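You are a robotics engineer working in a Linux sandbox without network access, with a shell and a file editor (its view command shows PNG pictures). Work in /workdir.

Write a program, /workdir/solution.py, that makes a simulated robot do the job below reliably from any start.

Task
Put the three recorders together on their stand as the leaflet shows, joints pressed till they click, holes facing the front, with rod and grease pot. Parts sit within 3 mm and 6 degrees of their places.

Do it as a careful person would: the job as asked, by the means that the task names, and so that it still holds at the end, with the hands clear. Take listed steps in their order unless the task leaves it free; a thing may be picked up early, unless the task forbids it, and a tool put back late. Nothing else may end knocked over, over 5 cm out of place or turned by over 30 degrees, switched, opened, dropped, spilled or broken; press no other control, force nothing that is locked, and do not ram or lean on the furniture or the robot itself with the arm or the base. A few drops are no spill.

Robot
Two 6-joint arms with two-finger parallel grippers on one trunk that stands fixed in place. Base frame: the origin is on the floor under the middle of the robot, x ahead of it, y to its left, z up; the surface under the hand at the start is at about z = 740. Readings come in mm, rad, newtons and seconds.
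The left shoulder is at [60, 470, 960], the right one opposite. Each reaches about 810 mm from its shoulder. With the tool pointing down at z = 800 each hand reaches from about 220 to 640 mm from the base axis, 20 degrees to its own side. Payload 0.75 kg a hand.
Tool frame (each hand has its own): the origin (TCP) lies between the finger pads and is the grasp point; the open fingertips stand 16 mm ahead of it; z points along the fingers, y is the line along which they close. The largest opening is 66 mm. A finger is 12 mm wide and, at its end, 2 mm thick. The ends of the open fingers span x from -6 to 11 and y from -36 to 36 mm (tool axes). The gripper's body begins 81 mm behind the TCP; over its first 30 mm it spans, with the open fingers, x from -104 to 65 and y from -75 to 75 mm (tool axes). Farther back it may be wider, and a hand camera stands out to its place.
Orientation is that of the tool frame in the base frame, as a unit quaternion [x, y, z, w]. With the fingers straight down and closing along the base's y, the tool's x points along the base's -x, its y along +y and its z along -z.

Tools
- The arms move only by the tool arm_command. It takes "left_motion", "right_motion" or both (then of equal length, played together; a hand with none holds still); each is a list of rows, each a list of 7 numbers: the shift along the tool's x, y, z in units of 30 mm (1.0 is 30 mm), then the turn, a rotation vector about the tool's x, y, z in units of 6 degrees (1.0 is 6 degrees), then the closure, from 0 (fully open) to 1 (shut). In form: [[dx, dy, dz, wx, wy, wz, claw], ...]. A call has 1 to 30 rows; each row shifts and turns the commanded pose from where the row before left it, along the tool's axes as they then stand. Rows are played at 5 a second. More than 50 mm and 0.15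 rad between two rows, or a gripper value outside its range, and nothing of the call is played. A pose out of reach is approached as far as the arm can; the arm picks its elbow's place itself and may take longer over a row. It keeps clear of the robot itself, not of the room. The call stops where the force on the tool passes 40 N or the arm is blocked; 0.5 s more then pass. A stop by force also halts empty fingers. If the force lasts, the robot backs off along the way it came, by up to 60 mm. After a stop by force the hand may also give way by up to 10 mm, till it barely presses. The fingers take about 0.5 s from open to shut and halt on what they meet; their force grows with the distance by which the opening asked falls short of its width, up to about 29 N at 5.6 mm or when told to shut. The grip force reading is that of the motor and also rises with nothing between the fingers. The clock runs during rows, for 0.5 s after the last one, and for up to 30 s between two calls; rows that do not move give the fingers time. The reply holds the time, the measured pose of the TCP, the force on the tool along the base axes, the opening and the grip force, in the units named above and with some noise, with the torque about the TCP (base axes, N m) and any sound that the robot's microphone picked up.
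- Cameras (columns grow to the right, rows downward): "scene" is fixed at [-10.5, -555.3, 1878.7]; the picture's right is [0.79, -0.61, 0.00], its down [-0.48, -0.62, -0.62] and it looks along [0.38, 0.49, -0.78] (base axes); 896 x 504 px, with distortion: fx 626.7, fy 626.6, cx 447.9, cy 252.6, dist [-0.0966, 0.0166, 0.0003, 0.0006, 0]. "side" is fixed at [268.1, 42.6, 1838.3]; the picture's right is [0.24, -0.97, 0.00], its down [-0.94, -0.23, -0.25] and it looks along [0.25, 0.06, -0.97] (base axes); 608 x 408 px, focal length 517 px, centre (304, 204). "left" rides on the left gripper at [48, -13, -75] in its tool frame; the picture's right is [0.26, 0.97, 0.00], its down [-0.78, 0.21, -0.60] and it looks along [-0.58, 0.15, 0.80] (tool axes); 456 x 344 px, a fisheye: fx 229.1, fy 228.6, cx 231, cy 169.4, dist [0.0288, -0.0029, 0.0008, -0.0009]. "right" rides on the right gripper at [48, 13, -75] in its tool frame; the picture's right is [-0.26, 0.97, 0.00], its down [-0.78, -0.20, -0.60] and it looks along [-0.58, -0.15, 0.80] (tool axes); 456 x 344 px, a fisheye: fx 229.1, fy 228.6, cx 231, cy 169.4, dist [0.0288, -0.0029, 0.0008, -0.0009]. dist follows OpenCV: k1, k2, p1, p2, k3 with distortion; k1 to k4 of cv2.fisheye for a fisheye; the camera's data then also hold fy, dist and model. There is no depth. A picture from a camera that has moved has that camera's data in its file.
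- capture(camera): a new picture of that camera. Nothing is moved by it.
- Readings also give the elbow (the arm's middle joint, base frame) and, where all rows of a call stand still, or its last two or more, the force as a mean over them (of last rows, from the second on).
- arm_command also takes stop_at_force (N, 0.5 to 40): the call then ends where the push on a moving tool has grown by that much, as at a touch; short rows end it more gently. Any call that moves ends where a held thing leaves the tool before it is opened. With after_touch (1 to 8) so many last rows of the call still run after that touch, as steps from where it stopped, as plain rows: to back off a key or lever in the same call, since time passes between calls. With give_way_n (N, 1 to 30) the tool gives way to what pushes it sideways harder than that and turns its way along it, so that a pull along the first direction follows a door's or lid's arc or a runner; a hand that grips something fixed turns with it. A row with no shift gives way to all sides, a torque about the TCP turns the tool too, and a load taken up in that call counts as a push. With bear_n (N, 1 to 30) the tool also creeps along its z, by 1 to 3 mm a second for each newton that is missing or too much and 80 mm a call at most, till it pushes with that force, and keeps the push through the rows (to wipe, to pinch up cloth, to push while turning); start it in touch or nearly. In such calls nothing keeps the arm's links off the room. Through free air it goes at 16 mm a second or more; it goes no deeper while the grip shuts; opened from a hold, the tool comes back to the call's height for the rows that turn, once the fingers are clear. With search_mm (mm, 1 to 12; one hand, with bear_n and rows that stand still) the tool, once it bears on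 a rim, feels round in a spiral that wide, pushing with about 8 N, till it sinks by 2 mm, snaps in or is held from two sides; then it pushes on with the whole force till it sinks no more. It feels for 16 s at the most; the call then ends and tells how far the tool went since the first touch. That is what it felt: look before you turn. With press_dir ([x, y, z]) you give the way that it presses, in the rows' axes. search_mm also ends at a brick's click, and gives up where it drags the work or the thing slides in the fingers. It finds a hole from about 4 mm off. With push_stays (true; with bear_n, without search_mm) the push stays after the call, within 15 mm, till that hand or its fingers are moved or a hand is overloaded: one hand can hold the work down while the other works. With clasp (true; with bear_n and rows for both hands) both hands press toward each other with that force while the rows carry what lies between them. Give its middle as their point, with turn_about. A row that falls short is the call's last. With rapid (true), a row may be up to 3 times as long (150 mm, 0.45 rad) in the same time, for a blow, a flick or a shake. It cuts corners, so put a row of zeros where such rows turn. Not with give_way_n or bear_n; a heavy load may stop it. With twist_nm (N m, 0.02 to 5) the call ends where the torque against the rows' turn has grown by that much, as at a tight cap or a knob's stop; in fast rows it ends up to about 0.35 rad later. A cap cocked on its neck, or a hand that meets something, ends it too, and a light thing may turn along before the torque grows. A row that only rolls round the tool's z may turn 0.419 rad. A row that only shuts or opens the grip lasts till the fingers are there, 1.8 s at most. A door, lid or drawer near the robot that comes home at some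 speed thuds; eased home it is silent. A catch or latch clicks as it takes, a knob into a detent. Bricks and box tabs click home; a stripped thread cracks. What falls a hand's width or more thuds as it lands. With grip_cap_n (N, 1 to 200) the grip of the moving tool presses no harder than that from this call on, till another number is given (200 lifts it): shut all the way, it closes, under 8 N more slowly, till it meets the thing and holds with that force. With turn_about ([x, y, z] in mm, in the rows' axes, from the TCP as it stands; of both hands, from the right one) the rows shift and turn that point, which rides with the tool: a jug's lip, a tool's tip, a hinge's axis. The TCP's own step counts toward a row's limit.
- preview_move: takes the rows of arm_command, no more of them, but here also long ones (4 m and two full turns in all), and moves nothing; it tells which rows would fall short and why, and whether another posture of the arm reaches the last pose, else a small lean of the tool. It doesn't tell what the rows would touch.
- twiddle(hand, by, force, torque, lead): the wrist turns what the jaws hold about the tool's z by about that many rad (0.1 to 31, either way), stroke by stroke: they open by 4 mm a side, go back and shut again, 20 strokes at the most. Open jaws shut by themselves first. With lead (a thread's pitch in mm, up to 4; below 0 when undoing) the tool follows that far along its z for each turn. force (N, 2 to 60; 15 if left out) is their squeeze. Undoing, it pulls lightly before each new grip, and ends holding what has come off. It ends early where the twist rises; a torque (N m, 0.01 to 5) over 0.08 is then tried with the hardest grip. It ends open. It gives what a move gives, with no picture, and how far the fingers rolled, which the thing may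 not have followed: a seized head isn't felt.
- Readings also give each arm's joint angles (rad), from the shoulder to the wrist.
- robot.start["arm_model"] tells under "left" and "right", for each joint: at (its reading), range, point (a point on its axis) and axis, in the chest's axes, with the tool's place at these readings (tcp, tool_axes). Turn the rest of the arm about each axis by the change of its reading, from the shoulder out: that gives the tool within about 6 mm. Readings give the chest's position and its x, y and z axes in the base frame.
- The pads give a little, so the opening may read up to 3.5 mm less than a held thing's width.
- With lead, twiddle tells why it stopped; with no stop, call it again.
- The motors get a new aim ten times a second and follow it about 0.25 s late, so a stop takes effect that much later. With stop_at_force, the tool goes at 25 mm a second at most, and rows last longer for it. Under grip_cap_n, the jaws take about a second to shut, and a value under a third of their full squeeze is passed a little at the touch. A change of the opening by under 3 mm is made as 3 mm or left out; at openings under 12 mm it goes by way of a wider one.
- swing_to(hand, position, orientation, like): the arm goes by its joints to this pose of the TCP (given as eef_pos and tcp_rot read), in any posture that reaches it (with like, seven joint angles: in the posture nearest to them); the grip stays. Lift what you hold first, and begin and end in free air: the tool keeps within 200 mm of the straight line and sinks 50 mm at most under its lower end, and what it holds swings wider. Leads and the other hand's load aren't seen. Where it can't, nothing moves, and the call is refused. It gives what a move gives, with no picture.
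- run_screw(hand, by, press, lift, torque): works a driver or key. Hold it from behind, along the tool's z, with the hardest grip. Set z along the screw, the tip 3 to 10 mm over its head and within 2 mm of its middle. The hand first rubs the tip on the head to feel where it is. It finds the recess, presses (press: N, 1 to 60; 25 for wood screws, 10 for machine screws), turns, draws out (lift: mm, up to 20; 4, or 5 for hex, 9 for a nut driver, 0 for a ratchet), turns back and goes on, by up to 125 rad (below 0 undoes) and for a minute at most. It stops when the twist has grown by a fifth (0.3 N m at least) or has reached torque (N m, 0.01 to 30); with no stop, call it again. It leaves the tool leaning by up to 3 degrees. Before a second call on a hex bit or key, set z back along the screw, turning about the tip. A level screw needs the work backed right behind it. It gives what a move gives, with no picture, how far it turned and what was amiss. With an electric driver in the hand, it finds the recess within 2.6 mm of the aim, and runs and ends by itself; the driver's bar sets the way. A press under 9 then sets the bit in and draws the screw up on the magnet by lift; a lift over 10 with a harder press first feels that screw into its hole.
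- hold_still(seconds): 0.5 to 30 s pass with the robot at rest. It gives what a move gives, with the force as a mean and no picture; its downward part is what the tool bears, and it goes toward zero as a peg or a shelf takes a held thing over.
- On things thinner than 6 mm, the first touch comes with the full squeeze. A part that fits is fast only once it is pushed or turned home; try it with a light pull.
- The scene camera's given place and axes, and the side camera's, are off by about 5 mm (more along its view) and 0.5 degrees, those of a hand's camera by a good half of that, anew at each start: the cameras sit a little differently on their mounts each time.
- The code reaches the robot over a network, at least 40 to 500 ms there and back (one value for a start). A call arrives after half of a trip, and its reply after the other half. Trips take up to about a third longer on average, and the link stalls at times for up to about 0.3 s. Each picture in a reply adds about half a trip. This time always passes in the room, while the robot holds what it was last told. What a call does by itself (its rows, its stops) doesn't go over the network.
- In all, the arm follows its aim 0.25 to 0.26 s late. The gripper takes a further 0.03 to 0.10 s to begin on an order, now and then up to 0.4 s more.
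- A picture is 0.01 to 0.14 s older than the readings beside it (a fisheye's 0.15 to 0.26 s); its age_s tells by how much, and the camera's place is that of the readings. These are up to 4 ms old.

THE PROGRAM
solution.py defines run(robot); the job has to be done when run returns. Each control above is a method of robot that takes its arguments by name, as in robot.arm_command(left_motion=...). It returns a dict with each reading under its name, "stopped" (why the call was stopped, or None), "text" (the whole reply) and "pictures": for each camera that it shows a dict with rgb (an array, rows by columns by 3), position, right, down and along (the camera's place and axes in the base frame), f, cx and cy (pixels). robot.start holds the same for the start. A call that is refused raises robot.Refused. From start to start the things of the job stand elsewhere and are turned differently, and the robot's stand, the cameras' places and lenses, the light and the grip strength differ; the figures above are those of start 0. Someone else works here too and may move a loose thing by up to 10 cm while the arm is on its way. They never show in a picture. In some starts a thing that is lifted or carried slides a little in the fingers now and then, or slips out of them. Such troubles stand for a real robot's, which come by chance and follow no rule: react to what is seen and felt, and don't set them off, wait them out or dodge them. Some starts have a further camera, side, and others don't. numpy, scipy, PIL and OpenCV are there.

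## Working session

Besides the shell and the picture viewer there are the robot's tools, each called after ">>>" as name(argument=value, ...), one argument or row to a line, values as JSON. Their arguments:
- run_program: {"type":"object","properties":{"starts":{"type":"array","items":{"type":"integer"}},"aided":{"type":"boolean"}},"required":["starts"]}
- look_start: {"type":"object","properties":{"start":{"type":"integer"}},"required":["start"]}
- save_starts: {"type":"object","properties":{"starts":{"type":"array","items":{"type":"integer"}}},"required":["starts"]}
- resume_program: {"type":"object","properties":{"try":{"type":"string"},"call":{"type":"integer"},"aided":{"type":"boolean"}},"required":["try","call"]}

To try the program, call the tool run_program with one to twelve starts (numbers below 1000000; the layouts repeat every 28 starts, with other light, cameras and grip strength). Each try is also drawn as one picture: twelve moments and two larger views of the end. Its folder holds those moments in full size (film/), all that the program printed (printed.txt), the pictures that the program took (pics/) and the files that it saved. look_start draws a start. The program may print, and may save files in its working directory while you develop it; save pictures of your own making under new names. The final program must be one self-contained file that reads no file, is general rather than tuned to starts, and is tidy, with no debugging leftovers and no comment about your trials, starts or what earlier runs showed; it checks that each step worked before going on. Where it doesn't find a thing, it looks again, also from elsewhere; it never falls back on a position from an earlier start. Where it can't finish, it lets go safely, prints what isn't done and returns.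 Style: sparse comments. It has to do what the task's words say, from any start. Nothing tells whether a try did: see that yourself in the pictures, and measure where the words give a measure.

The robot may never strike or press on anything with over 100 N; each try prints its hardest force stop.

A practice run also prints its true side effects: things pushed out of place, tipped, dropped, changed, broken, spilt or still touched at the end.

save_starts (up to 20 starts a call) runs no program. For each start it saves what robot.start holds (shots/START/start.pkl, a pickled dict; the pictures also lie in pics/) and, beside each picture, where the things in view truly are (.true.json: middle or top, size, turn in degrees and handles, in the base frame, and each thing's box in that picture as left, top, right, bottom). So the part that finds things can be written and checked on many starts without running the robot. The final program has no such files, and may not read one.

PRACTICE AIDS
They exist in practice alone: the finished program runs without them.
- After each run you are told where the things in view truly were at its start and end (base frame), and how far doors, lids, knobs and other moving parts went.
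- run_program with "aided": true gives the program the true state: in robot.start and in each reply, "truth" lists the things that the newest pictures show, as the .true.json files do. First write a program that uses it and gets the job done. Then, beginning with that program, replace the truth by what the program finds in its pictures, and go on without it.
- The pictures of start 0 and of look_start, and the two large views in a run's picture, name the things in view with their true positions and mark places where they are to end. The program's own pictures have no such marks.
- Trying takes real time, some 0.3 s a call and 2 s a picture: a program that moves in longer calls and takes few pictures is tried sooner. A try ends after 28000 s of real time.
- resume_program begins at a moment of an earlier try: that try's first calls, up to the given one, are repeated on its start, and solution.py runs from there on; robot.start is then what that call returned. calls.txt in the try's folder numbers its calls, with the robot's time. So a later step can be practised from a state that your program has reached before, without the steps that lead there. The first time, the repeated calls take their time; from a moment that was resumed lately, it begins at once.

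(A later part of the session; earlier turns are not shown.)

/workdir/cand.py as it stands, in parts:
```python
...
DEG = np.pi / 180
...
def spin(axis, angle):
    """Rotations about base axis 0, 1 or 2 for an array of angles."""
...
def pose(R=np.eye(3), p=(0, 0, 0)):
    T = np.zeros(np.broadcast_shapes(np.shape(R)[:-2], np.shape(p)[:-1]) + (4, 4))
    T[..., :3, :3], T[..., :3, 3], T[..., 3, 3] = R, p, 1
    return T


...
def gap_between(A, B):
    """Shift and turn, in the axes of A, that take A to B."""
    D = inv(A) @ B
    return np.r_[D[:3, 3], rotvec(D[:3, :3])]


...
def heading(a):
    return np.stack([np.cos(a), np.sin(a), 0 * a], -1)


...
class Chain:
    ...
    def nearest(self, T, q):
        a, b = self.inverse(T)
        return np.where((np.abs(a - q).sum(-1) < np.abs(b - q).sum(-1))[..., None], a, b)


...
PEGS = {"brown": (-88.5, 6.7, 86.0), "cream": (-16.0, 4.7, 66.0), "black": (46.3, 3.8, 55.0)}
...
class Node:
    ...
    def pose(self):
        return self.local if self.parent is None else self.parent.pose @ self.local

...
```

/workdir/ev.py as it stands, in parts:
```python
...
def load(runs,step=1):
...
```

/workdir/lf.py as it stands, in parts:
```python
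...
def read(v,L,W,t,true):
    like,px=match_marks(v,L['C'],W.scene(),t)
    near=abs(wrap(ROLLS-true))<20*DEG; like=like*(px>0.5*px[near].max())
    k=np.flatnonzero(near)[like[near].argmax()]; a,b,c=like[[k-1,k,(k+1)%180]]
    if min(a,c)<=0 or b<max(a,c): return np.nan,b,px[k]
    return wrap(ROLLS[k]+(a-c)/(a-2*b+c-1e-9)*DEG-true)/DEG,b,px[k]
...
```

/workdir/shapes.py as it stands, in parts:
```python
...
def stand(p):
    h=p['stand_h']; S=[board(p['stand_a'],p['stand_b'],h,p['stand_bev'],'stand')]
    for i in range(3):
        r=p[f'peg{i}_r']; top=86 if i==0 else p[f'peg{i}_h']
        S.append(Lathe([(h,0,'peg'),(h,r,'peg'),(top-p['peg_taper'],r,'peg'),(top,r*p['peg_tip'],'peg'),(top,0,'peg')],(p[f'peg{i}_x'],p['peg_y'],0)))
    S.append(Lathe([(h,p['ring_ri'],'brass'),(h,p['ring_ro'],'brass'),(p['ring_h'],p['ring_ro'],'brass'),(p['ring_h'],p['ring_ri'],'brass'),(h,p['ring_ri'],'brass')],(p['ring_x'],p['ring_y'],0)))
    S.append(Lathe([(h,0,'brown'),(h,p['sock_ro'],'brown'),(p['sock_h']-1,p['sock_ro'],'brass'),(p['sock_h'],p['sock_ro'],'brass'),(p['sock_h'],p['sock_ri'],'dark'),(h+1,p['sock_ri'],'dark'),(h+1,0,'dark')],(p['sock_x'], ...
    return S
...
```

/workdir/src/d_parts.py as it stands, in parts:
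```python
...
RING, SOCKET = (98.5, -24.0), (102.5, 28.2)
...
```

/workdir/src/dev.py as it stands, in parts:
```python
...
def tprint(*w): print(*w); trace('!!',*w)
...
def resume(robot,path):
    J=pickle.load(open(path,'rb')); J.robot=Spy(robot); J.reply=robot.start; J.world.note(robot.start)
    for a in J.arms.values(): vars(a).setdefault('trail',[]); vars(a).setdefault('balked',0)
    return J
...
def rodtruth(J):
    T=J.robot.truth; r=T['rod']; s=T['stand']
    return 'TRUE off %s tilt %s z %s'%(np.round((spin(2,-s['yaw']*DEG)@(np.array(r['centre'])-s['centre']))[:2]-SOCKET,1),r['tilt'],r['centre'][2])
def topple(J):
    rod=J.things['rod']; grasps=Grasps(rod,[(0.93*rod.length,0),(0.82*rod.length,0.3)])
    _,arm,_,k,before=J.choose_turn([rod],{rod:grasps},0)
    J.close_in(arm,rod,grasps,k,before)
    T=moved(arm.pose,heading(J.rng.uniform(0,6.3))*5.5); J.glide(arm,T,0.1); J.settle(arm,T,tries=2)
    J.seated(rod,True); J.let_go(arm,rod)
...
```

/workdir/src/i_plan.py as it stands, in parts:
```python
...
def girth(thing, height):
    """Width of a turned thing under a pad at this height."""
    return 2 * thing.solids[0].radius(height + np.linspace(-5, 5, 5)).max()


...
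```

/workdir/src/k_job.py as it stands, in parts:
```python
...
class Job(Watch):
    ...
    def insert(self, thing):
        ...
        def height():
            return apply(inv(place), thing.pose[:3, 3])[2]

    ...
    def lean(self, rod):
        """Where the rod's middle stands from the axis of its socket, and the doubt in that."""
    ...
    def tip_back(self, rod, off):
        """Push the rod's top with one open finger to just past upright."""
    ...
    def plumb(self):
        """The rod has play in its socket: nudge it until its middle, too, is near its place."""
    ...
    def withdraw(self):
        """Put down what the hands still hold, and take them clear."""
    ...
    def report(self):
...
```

```bash
cd /tmp && cat > /tmp/mock.py <<'EOF'
import sys; sys.path.insert(0,'/workdir/src')
from dev import *
import time
J=pickle.load(open('/workdir/runs/032_start49/cp_brown_head.pkl','rb'))
k_job.trace=lambda *a: print(*a)
rod=J.things['rod']
def surround(arm,thing,grasps,k,before):
    arm.q=arm.chain.nearest(thing.pose@grasps.poses[k],before); arm.gap=grasps.opening
    print('surround',arm.name,grasps.opening,girth(thing,grasps.height[k]),2*thing.radius)
J.surround=surround
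J.glide=lambda arm,T,pace=0.5: print('glide',np.round(gap_between(arm.pose,T)[:3],1),pace)
J.grip=lambda arm,gap: print('grip',gap)
for a in range(0,360,60):
    t=time.time()
    try: J.tip_back(rod,3.3*heading(a*DEG))
    except Trouble as e: print(e)
    print(a,'%.1f s'%(time.time()-t))
EOF
python3 /tmp/mock.py 2>&1 | grep -v '^grip\|^glide' | tail -30; cd /workdir; cat >> src/dev.py <<'EOF'
def plumbtest(robot,path):
    J=resume(robot,path); J.leaning=0.0; lean=J.lean
    def told(rod):
        off,doubt=lean(rod); tprint('  lean %.1f +- %.2f'%(np.linalg.norm(off),doubt),np.round((off@J.stand.pose[:3,:3])[:2],1),rodtruth(J),'call',J.base+J.robot.n); return off,doubt
    J.lean=told; k_job.NUDGES=4
    try: topple(J); J.plumb(); J.withdraw(); J.report()
    except Exception: traceback.print_exc(file=sys.stdout)
EOF
cat > solution.py <<'EOF'
import sys; sys.path.insert(0,'/workdir/src')
from dev import *
def run(robot):
    plumbtest(robot,'/workdir/runs/032_start49/cp_rod.pkl')
EOF
```

```text
surround left 26.2 13.2 13.2
nudged left cost 0.7 h 209 tilt 15 along 0.85 short -119.3
0 0.2 s
surround left 26.2 13.2 13.2
nudged left cost 1.7 h 209 tilt 0 along 0.71 short -119.3
60 0.2 s
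surround left 26.2 13.2 13.2
nudged left cost 12.8 h 209 tilt 15 along 0.15 short 138.2
120 0.2 s
surround left 26.2 13.2 13.2
nudged left cost 0.5 h 209 tilt 0 along 0.85 short 138.2
180 0.2 s
surround left 26.2 13.2 13.2
nudged left cost 0.8 h 209 tilt 15 along 0.71 short 138.2
240 0.2 s
surround left 26.2 13.2 13.2
nudged left cost 7.3 h 209 tilt 0 along 0.15 short -119.3
300 0.2 s
```

>>> resume_program(
  try="032_start49",
  call=593,
  aided=true,
)

```text
start 49: the program ran to its end; ended at 1344 s after 104 calls; force stops 0; side effects: none; picture: runs/044_start49/film.png
truly, at the start (base frame, mm): recorder stand middle [501.0, 156.0, 783.0], turned 30.0 degrees; brown foot joint middle [361.0, -323.0, 792.0], turned 110.0 degrees; cream foot joint middle [426.0, 578.0, 776.0], turned -106.0 degrees; black foot joint middle [598.0, -223.0, 767.0], turned -55.0 degrees; cleaning rod middle [426.0, -211.0, 772.0], turned -96.0 degrees; cork grease pot middle [505.0, 529.0, 750.0], turned -80.0 degrees; brown middle joint middle [438.0, -102.0, 772.0], turned -96.0 degrees; brown head joint middle [439.0, 458.0, 772.0], turned -94.0 degrees; cream middle joint middle [432.0, -157.0, 772.0], turned -96.0 degrees; cream head joint middle [429.0, 323.0, 772.0], turned -94.0 degrees; black middle joint middle [443.0, -48.0, 772.0], turned -96.0 degrees; black head joint middle [434.0, 388.0, 772.0], turned -94.0 degrees; long felted rest middle [438.0, -126.0, 756.0], turned -96.0 degrees; short felted rest middle [434.0, 390.0, 755.0], turned -94.0 degrees
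truly, at the end (base frame, mm): recorder stand middle [502.0, 156.0, 783.0], turned 30.0 degrees; brown foot joint middle [426.0, 112.0, 816.0], turned 30.0 degrees; cream foot joint middle [488.0, 148.0, 800.0], turned 31.0 degrees; black foot joint middle [542.0, 179.0, 791.0], turned -92.0 degrees; cleaning rod middle [577.0, 229.0, 877.0], turned 57.0 degrees; cork grease pot middle [599.0, 184.0, 774.0], turned 95.0 degrees; brown middle joint middle [425.0, 113.0, 967.0], turned 29.0 degrees; brown head joint middle [439.0, 458.0, 772.0], turned -94.0 degrees; cream middle joint middle [488.0, 148.0, 904.0], turned 31.0 degrees; cream head joint middle [429.0, 323.0, 772.0], turned -94.0 degrees; black middle joint middle [542.0, 179.0, 869.0], turned -92.0 degrees; black head joint middle [434.0, 388.0, 772.0], turned -94.0 degrees; short felted rest middle [434.0, 390.0, 755.0], turned -94.0 degrees; long felted rest middle [438.0, -128.0, 756.0], turned -96.0 degrees
  lean 3.1 +- 0.27 [-2.9  1.1] TRUE off [-3.5  1.3] tilt 2 z 876.0 call 612
  lean 3.0 +- 0.24 [2.  2.2] TRUE off [1.5 1.8] tilt 2 z 876.0 call 631
  lean 2.7 +- 0.25 [-2.7 -0.2] TRUE off [-3.1 -0.1] tilt 2 z 877.0 call 655
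  lean 3.0 +- 0.29 [0.2 3. ] TRUE off [-0.3  2.8] tilt 2 z 876.0 call 674
  lean 2.5 +- 0.28 [-0.2 -2.5] TRUE off [-1.  -2.5] tilt 1 z 877.0 call 694
Not in place: black head, cream head, brown head
Holes not facing the front: black foot, black middle
```

```bash
cd /workdir && python3 build.py && python3 -c "import ast;ast.parse(open('solution.py').read())" && mkdir -p old/final3 && cp -r src solution.py old/final3/ && md5sum solution.py && grep -n "nudged\|lean " runs/044_start49/dev.txt | cut -c1-140; diff old/final2/solution.py solution.py | head -170
```

```text
/workdir/solution.py 2558 lines, widest 152
f2d6bf8c2f41e6d1b3bfa8346de1c7c3  solution.py
8:    !!   lean 3.1 +- 0.27 [-2.9  1.1] TRUE off [-3.5  1.3] tilt 2 z 876.0 call 612
9:    lean 3.1 +- 0.27
16:    nudged left cost 0.4 h 209 tilt 0 along 1.00 short -0.5
21:    !!   lean 3.0 +- 0.24 [2.  2.2] TRUE off [1.5 1.8] tilt 2 z 876.0 call 631
22:    lean 3.0 +- 0.24
27:    nudged left cost 0.7 h 209 tilt 0 along 0.98 short -0.5
34:    !!   lean 2.7 +- 0.25 [-2.7 -0.2] TRUE off [-3.1 -0.1] tilt 2 z 877.0 call 655
35:    lean 2.7 +- 0.25
40:    nudged left cost 0.6 h 209 tilt -15 along 1.00 short -0.4
45:    !!   lean 3.0 +- 0.29 [0.2 3. ] TRUE off [-0.3  2.8] tilt 2 z 876.0 call 674
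46:    lean 3.0 +- 0.29
53:    nudged left cost 3.4 h 184 tilt 60 along 0.99 short -0.7
58:    !!   lean 2.5 +- 0.28 [-0.2 -2.5] TRUE off [-1.  -2.5] tilt 1 z 877.0 call 694
59:    lean 2.5 +- 0.28
1450c1450
<     def __init__(self, thing, spots=None):
---
>     def __init__(self, thing, spots=None, steep=()):
1454a1455
>             holds += [(height, t, 0, cost + 2.5) for height, cost in spots for t in steep]
1607a1609,1618
> def nudgings(world, arm, rod, grasps, way):
>     """Rate the grasps from which one open finger can push the rod's top that way."""
>     ajar, parted, wide = (Room(world, arm, gap, skip=[rod], alone=True) for gap in (grasps.opening, grasps.opening + 14, OPENING))
>     start, back = rod.pose @ grasps.poses, shift(z=-BACK_OFF)
>     along = start[:, :3, 1] @ way
>     end = np.where((along > 0)[:, None, None], start @ shift(y=16), start @ shift(y=-16))
>     cost, q = rate(arm.chain, [(start @ back, wide, 4), (start, ajar, 4), (end, parted, 4), (end @ back, wide, 4)])
>     return cost + grasps.cost + 30 * (1 - np.abs(along)), q[0]
> 
> 
1955a1967
> NUDGES = 10
1964c1976
<         self.facing, self.handicap = dict.fromkeys(SIZES, 0.0), 0.0
---
>         self.facing, self.handicap, self.leaning = dict.fromkeys(SIZES, 0.0), 0.0, 0.0
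2046,2047c2058,2059
<     def close_in(self, arm, thing, grasps, k, before):
<         """Bring the open fingers round thing, and shut them."""
---
>     def surround(self, arm, thing, grasps, k, before):
>         """Bring the open fingers round thing."""
2063a2076,2078
> 
>     def close_in(self, arm, thing, grasps, k, before):
>         self.surround(arm, thing, grasps, k, before)
2209,2219c2224,2225
<         """Have the free hand look at point, where thing is about to meet base."""
<         arm = self.other(thing.parent)
<         prior = self.world.doubt(thing, base, pose(p=point))[:2, :2]
<         cost, q, C = viewpoints(self.world, arm, point, (110, 330), (5, 45), 22, self.rng, 2000, above=(0, 22))
<         if not len(q):
<             return
<         sight = point - C[:, :3, 3]
<         distance = np.linalg.norm(sight, axis=1)
<         across = unit(np.cross(sight, EZ))[:, :2] / (0.15 + distance / 500)[:, None]
<         left = np.trace(np.linalg.inv(np.linalg.inv(prior) + across[:, :, None] * across[:, None]), axis1=1, axis2=2)
<         score = 6 * np.sqrt(left / np.trace(prior)) + 0.3 * cost + distance / 150 + 0.3 * np.abs(q - arm.q).max(1)
---
>         """Have a free hand look at point from the side that tells most about how thing stands to base."""
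>         prior, views = self.world.doubt(thing, base, pose(p=point))[:2, :2], []
2221,2223c2227,2237
<         order = np.argsort(score)[:40]
<         score = [score[k] - 5 * in_sight(self.world, arm, q[k], points, thing.radius + 12).mean() for k in order]
<         self.peek([(arm, q[k]) for k in order[np.argsort(score)]])
---
>         for arm in self.free_arms():
>             cost, q, C = viewpoints(self.world, arm, point, (110, 330), (5, 45), 22, self.rng, 2000, above=(0, 22))
>             if not len(q):
>                 continue
>             sight = point - C[:, :3, 3]
>             distance = np.linalg.norm(sight, axis=1)
>             across = unit(np.cross(sight, EZ))[:, :2] / (0.15 + distance / 500)[:, None]
>             left = np.trace(np.linalg.inv(np.linalg.inv(prior) + across[:, :, None] * across[:, None]), axis1=1, axis2=2)
>             score = 6 * np.sqrt(left / np.trace(prior)) + 0.3 * cost + distance / 150 + 0.3 * np.abs(q - arm.q).max(1)
>             views += [(score[k] - 5 * in_sight(self.world, arm, q[k], points, thing.radius + 12).mean(), arm, q[k]) for k in np.argsort(score)[:40]]
>         self.peek([(arm, q) for _, arm, q in sorted(views, key=lambda view: view[0])])
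2425a2440,2485
>     def lean(self, rod):
>         """Where the rod's middle stands from the axis of its socket, and the doubt in that."""
>         self.world.loosen(rod, spread((0.5, 0.5, 0), (1.5, 1.5, 0)))
>         for _ in range(5):
>             self.observe(rod, self.stand, rod.middle)
>             doubt = np.sqrt(np.linalg.eigvalsh(self.world.doubt(rod, self.stand, pose(p=rod.middle))[:2, :2])[1])
>             if doubt < 0.4:
>                 break
>         return (rod.middle - apply(self.seat(rod)[1], rod.centre)) * (1, 1, 0), doubt
> 
>     def tip_back(self, rod, off):
>         """Push the rod's top with one open finger to just past upright."""
>         grasps, ways = Grasps(rod, [(0.93 * rod.length, 0), (0.82 * rod.length, 0.5)], steep=(60, 75, 90)), []
>         for arm in self.free_arms():
>             cost, q = nudgings(self.world, arm, rod, grasps, -unit(off))
>             ways += [(cost[k], arm, k, q[k]) for k in self.best(cost, 1)]
>         if not ways:
>             raise Trouble("no hand can reach the rod")
>         cost, arm, k, before = min(ways, key=lambda way: way[0])
>         self.surround(arm, rod, grasps, k, before)
>         rod.local = flat(*SOCKET, STAND_TOP, yaw_of(rod.local))
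>         height, push = grasps.height[k], -np.sign(arm.pose[:3, 1] @ off) * arm.pose[:3, 1]
>         end = apply(rod.pose, EZ * height) @ push + height * np.tan(0.8 * DEG) + (arm.gap - girth(rod, height)) / 2
>         try:
>             for _ in range(2):
>                 short = end - arm.pose[:3, 3] @ push
>                 if short > 0.7:
>                     self.glide(arm, moved(arm.pose, short * push), 0.03)
>         finally:
>             self.grip(arm, grasps.opening + 14)
>             self.glide(arm, arm.pose @ shift(z=-BACK_OFF), 0.5)
>             self.grip(arm, OPENING)
> 
>     def plumb(self):
>         """The rod has play in its socket: nudge it until its middle, too, is near its place."""
>         rod = self.things["rod"]
>         for k in range(NUDGES + 1):
>             try:
>                 off, doubt = self.lean(rod)
>                 self.leaning = np.linalg.norm(off)
>                 if self.leaning < min(2.4 + 0.05 * k, 2.7) or doubt > 1 or k == NUDGES:
>                     return
>                 self.tip_back(rod, off)
>             except Trouble as trouble:
>                 print(trouble)
> 
2456a2517
>         self.plumb()
2482,2483c2543,2546
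<         if not (left or crooked or silent):
<             print("All three recorders, the rod and the pot are in place.")
---
>         if self.leaning > 3:
>             print(f"The rod leans in its socket, its middle {self.leaning:.1f} mm off.")
>         elif not (left or crooked or silent):
>             print(f"All three recorders, the pot and the rod are in place (the rod's middle {self.leaning:.1f} mm off).")
```

>>> run_program(
  starts=[121,123,127,128,130,132,134,135,136,137],
)

```text
start 121: the program ran to its end; ended at 1619 s after 860 calls; force stops 0; side effects: none; picture: runs/045_start121/film.png
truly, at the start (base frame, mm): recorder stand middle [467.0, 141.0, 783.0], turned -91.0 degrees; brown foot joint middle [331.0, -189.0, 792.0], turned -138.0 degrees; cream foot joint middle [402.0, 570.0, 776.0], turned 121.0 degrees; black foot joint middle [550.0, -294.0, 767.0], turned -72.0 degrees; cleaning rod middle [517.0, -217.0, 772.0], turned -90.0 degrees; cork grease pot middle [604.0, 581.0, 750.0], turned -126.0 degrees; brown middle joint middle [517.0, -108.0, 772.0], turned -90.0 degrees; brown head joint middle [485.0, 457.0, 772.0], turned -97.0 degrees; cream middle joint middle [516.0, -163.0, 772.0], turned -90.0 degrees; cream head joint middle [469.0, 323.0, 772.0], turned -97.0 degrees; black middle joint middle [516.0, -53.0, 772.0], turned -90.0 degrees; black head joint middle [477.0, 388.0, 772.0], turned -97.0 degrees; long felted rest middle [519.0, -131.0, 756.0], turned -90.0 degrees
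truly, at the end (base frame, mm): recorder stand middle [467.0, 141.0, 783.0], turned -91.0 degrees; brown foot joint middle [468.0, 229.0, 816.0], turned -92.0 degrees; cream foot joint middle [467.0, 157.0, 800.0], turned -91.0 degrees; black foot joint middle [466.0, 95.0, 791.0], turned -90.0 degrees; cleaning rod middle [492.0, 36.0, 877.0], turned -47.0 degrees; cork grease pot middle [442.0, 43.0, 774.0], turned 176.0 degrees; brown middle joint middle [468.0, 229.0, 967.0], turned -92.0 degrees; brown head joint middle [468.0, 228.0, 1149.0], turned -92.0 degrees; cream middle joint middle [467.0, 157.0, 904.0], turned -92.0 degrees; cream head joint middle [468.0, 157.0, 1029.0], turned -91.0 degrees; black middle joint middle [466.0, 95.0, 869.0], turned -89.0 degrees; black head joint middle [466.0, 95.0, 964.0], turned -89.0 degrees
All three recorders, the pot and the rod are in place (the rod's middle 2.5 mm off).

start 123: the program ran to its end; ended at 1558 s after 782 calls; force stops 0; side effects: none; picture: runs/045_start123/film.png
truly, at the start (base frame, mm): recorder stand middle [458.0, 147.0, 783.0], turned -78.0 degrees; brown foot joint middle [446.0, -290.0, 792.0], turned -131.0 degrees; cream foot joint middle [382.0, 522.0, 776.0], turned 16.0 degrees; black foot joint middle [554.0, -316.0, 767.0], turned -69.0 degrees; cleaning rod middle [548.0, -201.0, 772.0], turned -89.0 degrees; cork grease pot middle [603.0, 545.0, 750.0], turned -155.0 degrees; brown middle joint middle [547.0, -91.0, 772.0], turned -89.0 degrees; brown head joint middle [559.0, 471.0, 772.0], turned -94.0 degrees; cream middle joint middle [547.0, -146.0, 772.0], turned -89.0 degrees; cream head joint middle [550.0, 337.0, 772.0], turned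 -94.0 degrees; black middle joint middle [546.0, -36.0, 772.0], turned -89.0 degrees; black head joint middle [554.0, 402.0, 772.0], turned -94.0 degrees; long felted rest middle [550.0, -115.0, 756.0], turned -89.0 degrees; short felted rest middle [554.0, 404.0, 755.0], turned -94.0 degrees
truly, at the end (base frame, mm): recorder stand middle [457.0, 145.0, 783.0], turned -78.0 degrees; brown foot joint middle [439.0, 230.0, 816.0], turned -76.0 degrees; cream foot joint middle [453.0, 160.0, 800.0], turned -79.0 degrees; black foot joint middle [466.0, 100.0, 791.0], turned -79.0 degrees; cleaning rod middle [505.0, 48.0, 877.0], turned -52.0 degrees; cork grease pot middle [453.0, 43.0, 774.0], turned 177.0 degrees; brown middle joint middle [439.0, 230.0, 966.0], turned -77.0 degrees; brown head joint middle [440.0, 231.0, 1148.0], turned -77.0 degrees; cream middle joint middle [453.0, 160.0, 904.0], turned -79.0 degrees; cream head joint middle [453.0, 160.0, 1029.0], turned -79.0 degrees; black middle joint middle [466.0, 100.0, 869.0], turned -79.0 degrees; black head joint middle [466.0, 100.0, 964.0], turned -80.0 degrees
All three recorders, the pot and the rod are in place (the rod's middle 2.4 mm off).

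start 127: the program ran to its end; ended at 2302 s after 1040 calls; force stops 0; side effects: none; picture: runs/045_start127/film.png
truly, at the start (base frame, mm): recorder stand middle [491.0, 145.0, 783.0], turned -92.0 degrees; brown foot joint middle [320.0, -233.0, 792.0], turned -95.0 degrees; cream foot joint middle [367.0, 601.0, 776.0], turned 171.0 degrees; black foot joint middle [391.0, -263.0, 767.0], turned -121.0 degrees; cleaning rod middle [545.0, -199.0, 772.0], turned -92.0 degrees; cork grease pot middle [650.0, 517.0, 750.0], turned -73.0 degrees; brown middle joint middle [549.0, -89.0, 772.0], turned -92.0 degrees; brown head joint middle [437.0, 483.0, 772.0], turned -78.0 degrees; cream middle joint middle [546.0, -144.0, 772.0], turned -92.0 degrees; cream head joint middle [464.0, 351.0, 772.0], turned -78.0 degrees; black middle joint middle [551.0, -34.0, 772.0], turned -92.0 degrees; black head joint middle [451.0, 414.0, 772.0], turned -78.0 degrees; long felted rest middle [551.0, -113.0, 756.0], turned -92.0 degrees; short felted rest middle [451.0, 417.0, 755.0], turned -78.0 degrees
truly, at the end (base frame, mm): recorder stand middle [491.0, 145.0, 783.0], turned -92.0 degrees; brown foot joint middle [494.0, 233.0, 816.0], turned -91.0 degrees; cream foot joint middle [491.0, 161.0, 800.0], turned -92.0 degrees; black foot joint middle [489.0, 100.0, 791.0], turned -92.0 degrees; cleaning rod middle [516.0, 40.0, 876.0], turned -47.0 degrees; cork grease pot middle [464.0, 48.0, 774.0], turned -36.0 degrees; brown middle joint middle [494.0, 233.0, 966.0], turned -92.0 degrees; brown head joint middle [495.0, 233.0, 1148.0], turned -92.0 degrees; cream middle joint middle [491.0, 161.0, 904.0], turned -93.0 degrees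; cream head joint middle [491.0, 161.0, 1029.0], turned -90.0 degrees; black middle joint middle [489.0, 100.0, 869.0], turned -92.0 degrees; black head joint middle [489.0, 100.0, 964.0], turned -93.0 degrees
All three recorders, the pot and the rod are in place (the rod's middle 2.6 mm off).

start 128: the program ran to its end; ended at 1428 s after 726 calls; force stops 0; side effects: none; picture: runs/045_start128/film.png
truly, at the start (base frame, mm): recorder stand middle [403.0, 65.0, 783.0], turned 143.0 degrees; brown foot joint middle [445.0, -414.0, 792.0], turned -94.0 degrees; cream foot joint middle [410.0, 417.0, 776.0], turned 122.0 degrees; black foot joint middle [626.0, -371.0, 767.0], turned 108.0 degrees; cleaning rod middle [523.0, -278.0, 772.0], turned -84.0 degrees; cork grease pot middle [470.0, 453.0, 750.0], turned -59.0 degrees; brown middle joint middle [513.0, -169.0, 772.0], turned -85.0 degrees; brown head joint middle [555.0, 375.0, 772.0], turned -90.0 degrees; cream middle joint middle [517.0, -223.0, 772.0], turned -85.0 degrees; cream head joint middle [555.0, 240.0, 772.0], turned -90.0 degrees; black middle joint middle [507.0, -114.0, 772.0], turned -85.0 degrees; black head joint middle [555.0, 305.0, 772.0], turned -90.0 degrees; long felted rest middle [517.0, -192.0, 756.0], turned -85.0 degrees; short felted rest middle [555.0, 307.0, 755.0], turned -90.0 degrees
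truly, at the end (base frame, mm): recorder stand middle [403.0, 65.0, 783.0], turned 143.0 degrees; brown foot joint middle [474.0, 12.0, 816.0], turned 145.0 degrees; cream foot joint middle [415.0, 56.0, 800.0], turned 145.0 degrees; black foot joint middle [366.0, 93.0, 791.0], turned 145.0 degrees; cleaning rod middle [304.0, 105.0, 877.0], turned -38.0 degrees; cork grease pot middle [339.0, 142.0, 774.0], turned -91.0 degrees; brown middle joint middle [474.0, 12.0, 966.0], turned 143.0 degrees; brown head joint middle [474.0, 12.0, 1148.0], turned 144.0 degrees; cream middle joint middle [415.0, 56.0, 904.0], turned 145.0 degrees; cream head joint middle [415.0, 55.0, 1029.0], turned 144.0 degrees; black middle joint middle [366.0, 93.0, 870.0], turned 144.0 degrees; black head joint middle [365.0, 92.0, 964.0], turned 142.0 degrees
All three recorders, the pot and the rod are in place (the rod's middle 1.8 mm off).

start 130: the program ran to its end; ended at 4625 s after 1999 calls; force stops 2, the hardest at 42 N; side effects: none; picture: runs/045_start130/film.png
truly, at the start (base frame, mm): recorder stand middle [489.0, 92.0, 783.0], turned -71.0 degrees; brown foot joint middle [446.0, -360.0, 792.0], turned 172.0 degrees; cream foot joint middle [354.0, 433.0, 776.0], turned -54.0 degrees; black foot joint middle [553.0, -315.0, 767.0], turned -173.0 degrees; cleaning rod middle [508.0, -262.0, 772.0], turned -90.0 degrees; cork grease pot middle [648.0, 523.0, 750.0], turned 56.0 degrees; brown middle joint middle [509.0, -152.0, 772.0], turned -90.0 degrees; brown head joint middle [624.0, 444.0, 772.0], turned -83.0 degrees; cream middle joint middle [508.0, -207.0, 772.0], turned -90.0 degrees; cream head joint middle [641.0, 310.0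, 772.0], turned -83.0 degrees; black middle joint middle [508.0, -97.0, 772.0], turned -90.0 degrees; black head joint middle [633.0, 374.0, 772.0], turned -83.0 degrees; short felted rest middle [633.0, 377.0, 755.0], turned -83.0 degrees; long felted rest middle [511.0, -176.0, 756.0], turned -90.0 degrees
truly, at the end (base frame, mm): recorder stand middle [482.0, 88.0, 783.0], turned -70.0 degrees; brown foot joint middle [452.0, 171.0, 816.0], turned -70.0 degrees; cream foot joint middle [477.0, 103.0, 800.0], turned -70.0 degrees; black foot joint middle [498.0, 45.0, 791.0], turned -71.0 degrees; cleaning rod middle [544.0, 2.0, 876.0], turned -54.0 degrees; cork grease pot middle [493.0, -12.0, 774.0], turned 67.0 degrees; brown middle joint middle [452.0, 171.0, 967.0], turned -70.0 degrees; brown head joint middle [451.0, 170.0, 1148.0], turned -70.0 degrees; cream middle joint middle [477.0, 103.0, 904.0], turned -68.0 degrees; cream head joint middle [477.0, 103.0, 1029.0], turned -68.0 degrees; black middle joint middle [498.0, 45.0, 869.0], turned -71.0 degrees; black head joint middle [498.0, 45.0, 964.0], turned -72.0 degrees
the cream foot slipped out of the left hand
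the cream foot did not go in
the cream foot did not go in
the cream foot did not go in
the front of the black middle can't be seen in this grasp
swing_to was refused: it found no way there; nothing moved
swing_to was refused: it found no way there; nothing moved
swing_to was refused: it found no way there; nothing moved
All three recorders, the pot and the rod are in place (the rod's middle 0.2 mm off).

start 132: the program ran to its end; ended at 1692 s after 895 calls; force stops 0; side effects: none; picture: runs/045_start132/film.png
truly, at the start (base frame, mm): recorder stand middle [469.0, 146.0, 783.0], turned -72.0 degrees; brown foot joint middle [379.0, -274.0, 792.0], turned -57.0 degrees; cream foot joint middle [354.0, 456.0, 776.0], turned 126.0 degrees; black foot joint middle [495.0, -270.0, 767.0], turned -93.0 degrees; cleaning rod middle [505.0, -203.0, 772.0], turned -92.0 degrees; cork grease pot middle [481.0, 558.0, 750.0], turned 29.0 degrees; brown middle joint middle [509.0, -94.0, 772.0], turned -92.0 degrees; brown head joint middle [545.0, 481.0, 772.0], turned -88.0 degrees; cream middle joint middle [507.0, -149.0, 772.0], turned -92.0 degrees; cream head joint middle [550.0, 346.0, 772.0], turned -88.0 degrees; black middle joint middle [511.0, -39.0, 772.0], turned -92.0 degrees; black head joint middle [548.0, 411.0, 772.0], turned -88.0 degrees; long felted rest middle [511.0, -117.0, 756.0], turned -92.0 degrees
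truly, at the end (base frame, mm): recorder stand middle [561.0, 143.0, 783.0], turned -66.0 degrees; brown foot joint middle [526.0, 224.0, 816.0], turned -65.0 degrees; cream foot joint middle [555.0, 158.0, 800.0], turned -66.0 degrees; black foot joint middle [579.0, 101.0, 791.0], turned -66.0 degrees; cleaning rod middle [625.0, 60.0, 876.0], turned -5.0 degrees; cork grease pot middle [578.0, 45.0, 774.0], turned 113.0 degrees; brown middle joint middle [526.0, 224.0, 966.0], turned -66.0 degrees; brown head joint middle [526.0, 224.0, 1148.0], turned -67.0 degrees; cream middle joint middle [555.0, 158.0, 904.0], turned -67.0 degrees; cream head joint middle [555.0, 158.0, 1029.0], turned -66.0 degrees; black middle joint middle [579.0, 101.0, 869.0], turned -67.0 degrees; black head joint middle [580.0, 102.0, 964.0], turned -67.0 degrees
All three recorders, the pot and the rod are in place (the rod's middle 2.5 mm off).

start 134: the program ran to its end; ended at 1595 s after 881 calls; force stops 0; side effects: none; picture: runs/045_start134/film.png
truly, at the start (base frame, mm): recorder stand middle [515.0, 164.0, 783.0], turned -89.0 degrees; brown foot joint middle [551.0, -317.0, 792.0], turned -84.0 degrees; cream foot joint middle [419.0, 563.0, 776.0], turned -70.0 degrees; black foot joint middle [623.0, -329.0, 767.0], turned 101.0 degrees; cleaning rod middle [510.0, -203.0, 772.0], turned -93.0 degrees; cork grease pot middle [700.0, 507.0, 750.0], turned -99.0 degrees; brown middle joint middle [517.0, -94.0, 772.0], turned -93.0 degrees; brown head joint middle [548.0, 476.0, 772.0], turned -86.0 degrees; cream middle joint middle [513.0, -148.0, 772.0], turned -93.0 degrees; cream head joint middle [557.0, 341.0, 772.0], turned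 -86.0 degrees; black middle joint middle [519.0, -39.0, 772.0], turned -93.0 degrees; black head joint middle [553.0, 406.0, 772.0], turned -86.0 degrees; short felted rest middle [552.0, 408.0, 755.0], turned -86.0 degrees; black key middle [521.0, -1002.0, 754.0], turned -90.0 degrees
truly, at the end (base frame, mm): recorder stand middle [515.0, 164.0, 783.0], turned -89.0 degrees; brown foot joint middle [513.0, 252.0, 816.0], turned -89.0 degrees; cream foot joint middle [515.0, 180.0, 800.0], turned -87.0 degrees; black foot joint middle [516.0, 118.0, 791.0], turned -86.0 degrees; cleaning rod middle [543.0, 62.0, 876.0], turned -46.0 degrees; cork grease pot middle [494.0, 65.0, 774.0], turned -113.0 degrees; brown middle joint middle [513.0, 252.0, 966.0], turned -90.0 degrees; brown head joint middle [513.0, 252.0, 1148.0], turned -91.0 degrees; cream middle joint middle [515.0, 180.0, 904.0], turned -87.0 degrees; cream head joint middle [515.0, 180.0, 1029.0], turned -88.0 degrees; black middle joint middle [516.0, 118.0, 869.0], turned -87.0 degrees; black head joint middle [516.0, 118.0, 964.0], turned -88.0 degrees
All three recorders, the pot and the rod are in place (the rod's middle 2.6 mm off).

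start 135: the program ran to its end; ended at 1524 s after 804 calls; force stops 0; side effects: none; picture: runs/045_start135/film.png
truly, at the start (base frame, mm): recorder stand middle [540.0, 67.0, 783.0], turned -90.0 degrees; brown foot joint middle [391.0, -379.0, 792.0], turned -142.0 degrees; cream foot joint middle [461.0, 504.0, 776.0], turned -117.0 degrees; black foot joint middle [531.0, -400.0, 767.0], turned -43.0 degrees; cleaning rod middle [564.0, -286.0, 772.0], turned -88.0 degrees; cork grease pot middle [440.0, 392.0, 750.0], turned -93.0 degrees; brown middle joint middle [560.0, -176.0, 772.0], turned -88.0 degrees; brown head joint middle [567.0, 386.0, 772.0], turned -86.0 degrees; cream middle joint middle [562.0, -231.0, 772.0], turned -88.0 degrees; cream head joint middle [576.0, 251.0, 772.0], turned -86.0 degrees; black middle joint middle [557.0, -121.0, 772.0], turned -88.0 degrees; black head joint middle [571.0, 316.0, 772.0], turned -86.0 degrees; long felted rest middle [563.0, -200.0, 756.0], turned -88.0 degrees; short felted rest middle [571.0, 319.0, 755.0], turned -86.0 degrees
truly, at the end (base frame, mm): recorder stand middle [540.0, 67.0, 783.0], turned -90.0 degrees; brown foot joint middle [540.0, 155.0, 816.0], turned -92.0 degrees; cream foot joint middle [540.0, 82.0, 800.0], turned -89.0 degrees; black foot joint middle [540.0, 21.0, 791.0], turned -88.0 degrees; cleaning rod middle [570.0, -37.0, 877.0], turned -60.0 degrees; cork grease pot middle [516.0, -32.0, 774.0], turned 178.0 degrees; brown middle joint middle [540.0, 155.0, 966.0], turned -91.0 degrees; brown head joint middle [539.0, 154.0, 1148.0], turned -91.0 degrees; cream middle joint middle [540.0, 83.0, 904.0], turned -90.0 degrees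; cream head joint middle [540.0, 83.0, 1029.0], turned -89.0 degrees; black middle joint middle [540.0, 21.0, 869.0], turned -88.0 degrees; black head joint middle [540.0, 21.0, 964.0], turned -87.0 degrees
the stand is not where it was
All three recorders, the pot and the rod are in place (the rod's middle 2.1 mm off).

start 136: the program ran to its end; ended at 1882 s after 842 calls; force stops 0; side effects: none; picture: runs/045_start136/film.png
truly, at the start (base frame, mm): recorder stand middle [467.0, 94.0, 783.0], turned -120.0 degrees; brown foot joint middle [414.0, -340.0, 792.0], turned -95.0 degrees; cream foot joint middle [438.0, 553.0, 776.0], turned -88.0 degrees; black foot joint middle [490.0, -369.0, 767.0], turned -123.0 degrees; cleaning rod middle [557.0, -254.0, 772.0], turned -90.0 degrees; cork grease pot middle [435.0, 403.0, 750.0], turned -70.0 degrees; brown middle joint middle [558.0, -145.0, 772.0], turned -90.0 degrees; brown head joint middle [662.0, 400.0, 772.0], turned -91.0 degrees; cream middle joint middle [557.0, -200.0, 772.0], turned -90.0 degrees; cream head joint middle [660.0, 265.0, 772.0], turned -91.0 degrees; black middle joint middle [557.0, -90.0, 772.0], turned -90.0 degrees; black head joint middle [661.0, 330.0, 772.0], turned -91.0 degrees; long felted rest middle [560.0, -168.0, 756.0], turned -90.0 degrees
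truly, at the end (base frame, mm): recorder stand middle [467.0, 94.0, 783.0], turned -121.0 degrees; brown foot joint middle [512.0, 169.0, 816.0], turned -120.0 degrees; cream foot joint middle [475.0, 108.0, 800.0], turned -123.0 degrees; black foot joint middle [444.0, 54.0, 791.0], turned -120.0 degrees; cleaning rod middle [441.0, -8.0, 877.0], turned -2.0 degrees; cork grease pot middle [397.0, 21.0, 774.0], turned 70.0 degrees; brown middle joint middle [512.0, 169.0, 966.0], turned -122.0 degrees; brown head joint middle [512.0, 169.0, 1148.0], turned -121.0 degrees; cream middle joint middle [475.0, 108.0, 904.0], turned -122.0 degrees; cream head joint middle [475.0, 107.0, 1029.0], turned -123.0 degrees; black middle joint middle [444.0, 54.0, 869.0], turned -123.0 degrees; black head joint middle [444.0, 54.0, 964.0], turned -121.0 degrees
swing_to was refused: it found no way there; nothing moved
the fingers missed the black head
the front of the brown head can't be seen in this grasp
All three recorders, the pot and the rod are in place (the rod's middle 1.4 mm off).

start 137: the program ran to its end; ended at 1623 s after 861 calls; force stops 0; side effects: none; picture: runs/045_start137/film.png
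truly, at the start (base frame, mm): recorder stand middle [486.0, 168.0, 783.0], turned -91.0 degrees; brown foot joint middle [347.0, -310.0, 792.0], turned 58.0 degrees; cream foot joint middle [342.0, 552.0, 776.0], turned -153.0 degrees; black foot joint middle [492.0, -233.0, 767.0], turned -86.0 degrees; cleaning rod middle [428.0, -176.0, 772.0], turned -87.0 degrees; cork grease pot middle [474.0, 549.0, 750.0], turned 124.0 degrees; brown middle joint middle [422.0, -67.0, 772.0], turned -87.0 degrees; brown head joint middle [505.0, 475.0, 772.0], turned -90.0 degrees; cream middle joint middle [424.0, -122.0, 772.0], turned -87.0 degrees; cream head joint middle [505.0, 340.0, 772.0], turned -90.0 degrees; black middle joint middle [419.0, -12.0, 772.0], turned -87.0 degrees; black head joint middle [505.0, 405.0, 772.0], turned -90.0 degrees; long felted rest middle [426.0, -90.0, 756.0], turned -87.0 degrees; short felted rest middle [505.0, 408.0, 755.0], turned -90.0 degrees
truly, at the end (base frame, mm): recorder stand middle [486.0, 168.0, 783.0], turned -91.0 degrees; brown foot joint middle [487.0, 256.0, 816.0], turned -90.0 degrees; cream foot joint middle [486.0, 184.0, 800.0], turned -90.0 degrees; black foot joint middle [485.0, 122.0, 791.0], turned -90.0 degrees; cleaning rod middle [512.0, 66.0, 876.0], turned -46.0 degrees; cork grease pot middle [460.0, 71.0, 774.0], turned -163.0 degrees; brown middle joint middle [487.0, 256.0, 966.0], turned -91.0 degrees; brown head joint middle [488.0, 256.0, 1149.0], turned -91.0 degrees; cream middle joint middle [486.0, 184.0, 904.0], turned -90.0 degrees; cream head joint middle [486.0, 184.0, 1029.0], turned -91.0 degrees; black middle joint middle [485.0, 122.0, 869.0], turned -90.0 degrees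; black head joint middle [485.0, 122.0, 964.0], turned -91.0 degrees
All three recorders, the pot and the rod are in place (the rod's middle 0.5 mm off).
```

```bash
cd /workdir && md5sum solution.py old/final3/solution.py && grep -n "^SOCKET\|^RING\|^PEGS\|SOCKET\b.*=" src/d_parts.py && python3 - <<'EOF'
import sys; sys.path.insert(0,'src')
from dev import *
D={121:((467,141,-91),(492,36),(442,43),[-92,-91,-90,-92,-92,-92,-91,-89,-89],2.5),
123:((457,145,-78),(505,48),(453,43),[-76,-79,-79,-77,-77,-79,-79,-79,-80],2.4),
127:((491,145,-92),(516,40),(464,48),[-91,-92,-92,-92,-92,-93,-90,-92,-93],2.6),
128:((403,65,143),(304,105),(339,142),[145,145,145,143,144,145,144,144,142],1.8),
130:((482,88,-70),(544,2),(493,-12),[-70,-70,-71,-70,-70,-68,-68,-71,-72],0.2),
132:((561,143,-66),(625,60),(578,45),[-65,-66,-66,-66,-67,-67,-66,-67,-67],2.5),
134:((515,164,-89),(543,62),(494,65),[-89,-87,-86,-90,-91,-87,-88,-87,-88],2.6),
135:((540,67,-90),(570,-37),(516,-32),[-92,-89,-88,-91,-91,-90,-89,-88,-87],2.1),
136:((467,94,-121),(441,-8),(397,21),[-120,-123,-120,-122,-121,-122,-123,-123,-121],1.4),
137:((486,168,-91),(512,66),(460,71),[-90,-90,-90,-91,-91,-90,-91,-90,-91],0.5)}
for s,((x,y,a),r,p,yaws,est) in D.items():
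    R=spin(2,-a*DEG)[:2,:2]
    ro=R@(np.array(r)-(x,y))-SOCKET; po=R@(np.array(p)-(x,y))-RING
    print(s,'rod',np.round(ro,1),'%.1f'%np.linalg.norm(ro),'camera',est,'pot %.1f'%np.linalg.norm(po),'yaw max',np.abs(np.array(yaws)-a).max())
EOF
grep -n -i "stop\|force" runs/045_start130/calls.txt | head; head -3 runs/045_start130/calls.txt; ls runs/045_start130 runs/045_start130/film; ls runs/045_start130/pics | wc -l
```

```text
f2d6bf8c2f41e6d1b3bfa8346de1c7c3  solution.py
f2d6bf8c2f41e6d1b3bfa8346de1c7c3  old/final3/solution.py
9:PEGS = {"brown": (-88.5, 6.7, 86.0), "cream": (-16.0, 4.7, 66.0), "black": (46.3, 3.8, 55.0)}
10:RING, SOCKET = (98.5, -24.0), (102.5, 28.2)
121 rod [ 2.  -1.4] 2.5 camera 2.5 pot 0.7 yaw max 2
123 rod [ 2.4 -1.4] 2.8 camera 2.4 pot 1.2 yaw max 2
127 rod [1.6 0.4] 1.6 camera 2.6 pot 0.7 yaw max 2
128 rod [ 0.6 -0.6] 0.9 camera 1.8 pot 1.5 yaw max 2
130 rod [-0.5  0.6] 0.8 camera 0.2 pot 0.8 yaw max 2
132 rod [-0.6 -3.5] 3.6 camera 2.5 pot 2.1 yaw max 1
134 rod [-0. -2.] 2.0 camera 2.6 pot 1.3 yaw max 3
135 rod [1.5 1.8] 2.3 camera 2.1 pot 0.5 yaw max 3
136 rod [-1.7  2. ] 2.6 camera 1.4 pot 1.6 yaw max 2
137 rod [-1.  -0.4] 1.1 camera 0.5 pot 1.1 yaw max 1
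1 2.8 s arm_command
2 5.6 s arm_command
3 6.1 s capture
runs/045_start130:
calls.txt
film
film.png
pics
printed.txt
solution.py

runs/045_start130/film:
00_0s.png
01_75s.png
02_225s.png
03_451s.png
04_781s.png
05_1083s.png
06_1651s.png
07_2250s.png
08_2774s.png
09_3237s.png
10_3977s.png
11_4625s.png
886
```

View /workdir/runs/045_start130/film.png

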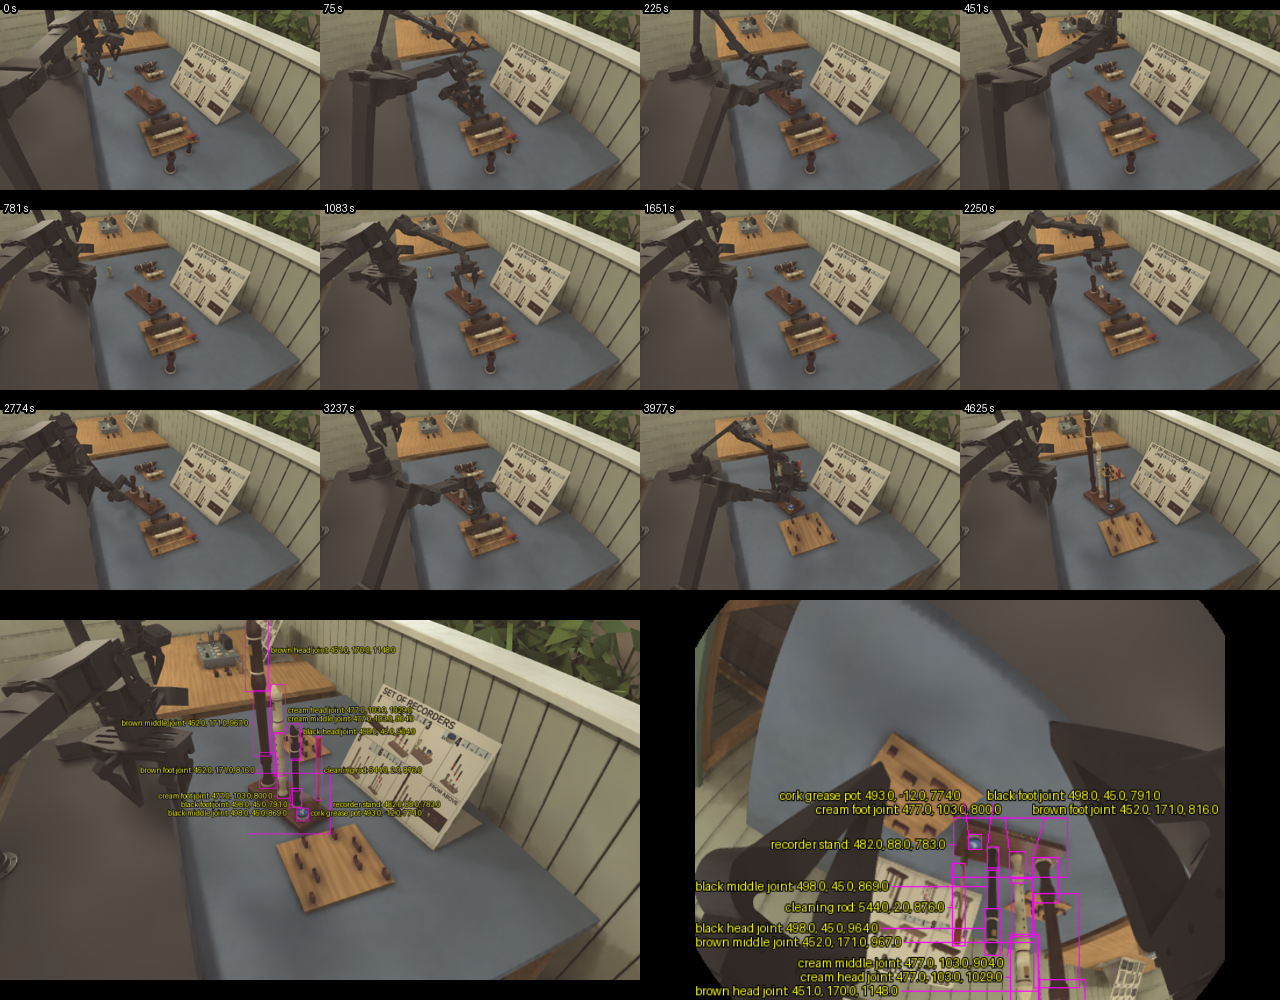

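```bash
cd /workdir && python3 - <<'EOF'
import sys; sys.path.insert(0,'src')
from dev import *
rng=np.random.default_rng(0)
D={121:((467,141,-91),(492,36),(442,43),[(468,229),(467,157),(466,95)]),
123:((457,145,-78),(505,48),(453,43),[(439,230),(453,160),(466,100)]),
127:((491,145,-92),(516,40),(464,48),[(494,233),(491,161),(489,100)]),
128:((403,65,143),(304,105),(339,142),[(474,12),(415,56),(366,93)]),
130:((482,88,-70),(544,2),(493,-12),[(452,171),(477,103),(498,45)]),
132:((561,143,-66),(625,60),(578,45),[(526,224),(555,158),(579,101)]),
134:((515,164,-89),(543,62),(494,65),[(513,252),(515,180),(516,118)]),
135:((540,67,-90),(570,-37),(516,-32),[(540,155),(540,82),(540,21)]),
136:((467,94,-121),(441,-8),(397,21),[(512,169),(475,108),(444,54)]),
137:((486,168,-91),(512,66),(460,71),[(487,256),(486,184),(485,122)])}
for s,(st,r,p,feet) in D.items():
    n=200000; S=st+rng.uniform(-.5,.5,(n,3)); c,sn=np.cos(S[:,2]*DEG),np.sin(S[:,2]*DEG)
    def local(P):
        d=P+rng.uniform(-.5,.5,(n,2))-S[:,:2]; return np.c_[c*d[:,0]+sn*d[:,1],-sn*d[:,0]+c*d[:,1]]
    w=np.ones(n)
    for f,col in zip(feet,('brown','cream','black')): w*=np.exp(-.5*((local(f)-(PEGS[col][0],0))**2).sum(1)/0.45**2)
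    w*=np.exp(-.5*((local(p)-RING)**2).sum(1)/0.8**2)
    d=np.linalg.norm(local(r)-SOCKET,axis=1); w/=w.sum(); m=w@d
    print(s,'rod %.1f +- %.1f  P(>3) %.2f'%(m,np.sqrt(w@(d-m)**2),w@(d>3)))
EOF
awk '{print $3,$4}' runs/045_start130/calls.txt | sort | uniq -c; ls runs/045_start130/pics | head -8; ls runs/045_start132/film
```

```text
121 rod 2.7 +- 0.5  P(>3) 0.25
123 rod 2.2 +- 0.4  P(>3) 0.03
127 rod 1.9 +- 0.4  P(>3) 0.00
128 rod 1.2 +- 0.5  P(>3) 0.00
130 rod 0.8 +- 0.4  P(>3) 0.00
132 rod 3.1 +- 0.4  P(>3) 0.58
134 rod 2.6 +- 0.5  P(>3) 0.20
135 rod 2.2 +- 0.4  P(>3) 0.05
136 rod 2.2 +- 0.4  P(>3) 0.03
137 rod 1.1 +- 0.4  P(>3) 0.00
   1375 s arm_command
    439 s capture
    182 s swing_to
000_left.json
000_left.png
000_right.json
000_right.png
000_scene.json
000_scene.png
000_side.json
000_side.png
00_0s.png
01_45s.png
02_102s.png
03_152s.png
04_243s.png
05_378s.png
06_587s.png
07_777s.png
08_958s.png
09_1121s.png
10_1386s.png
11_1692s.png
```

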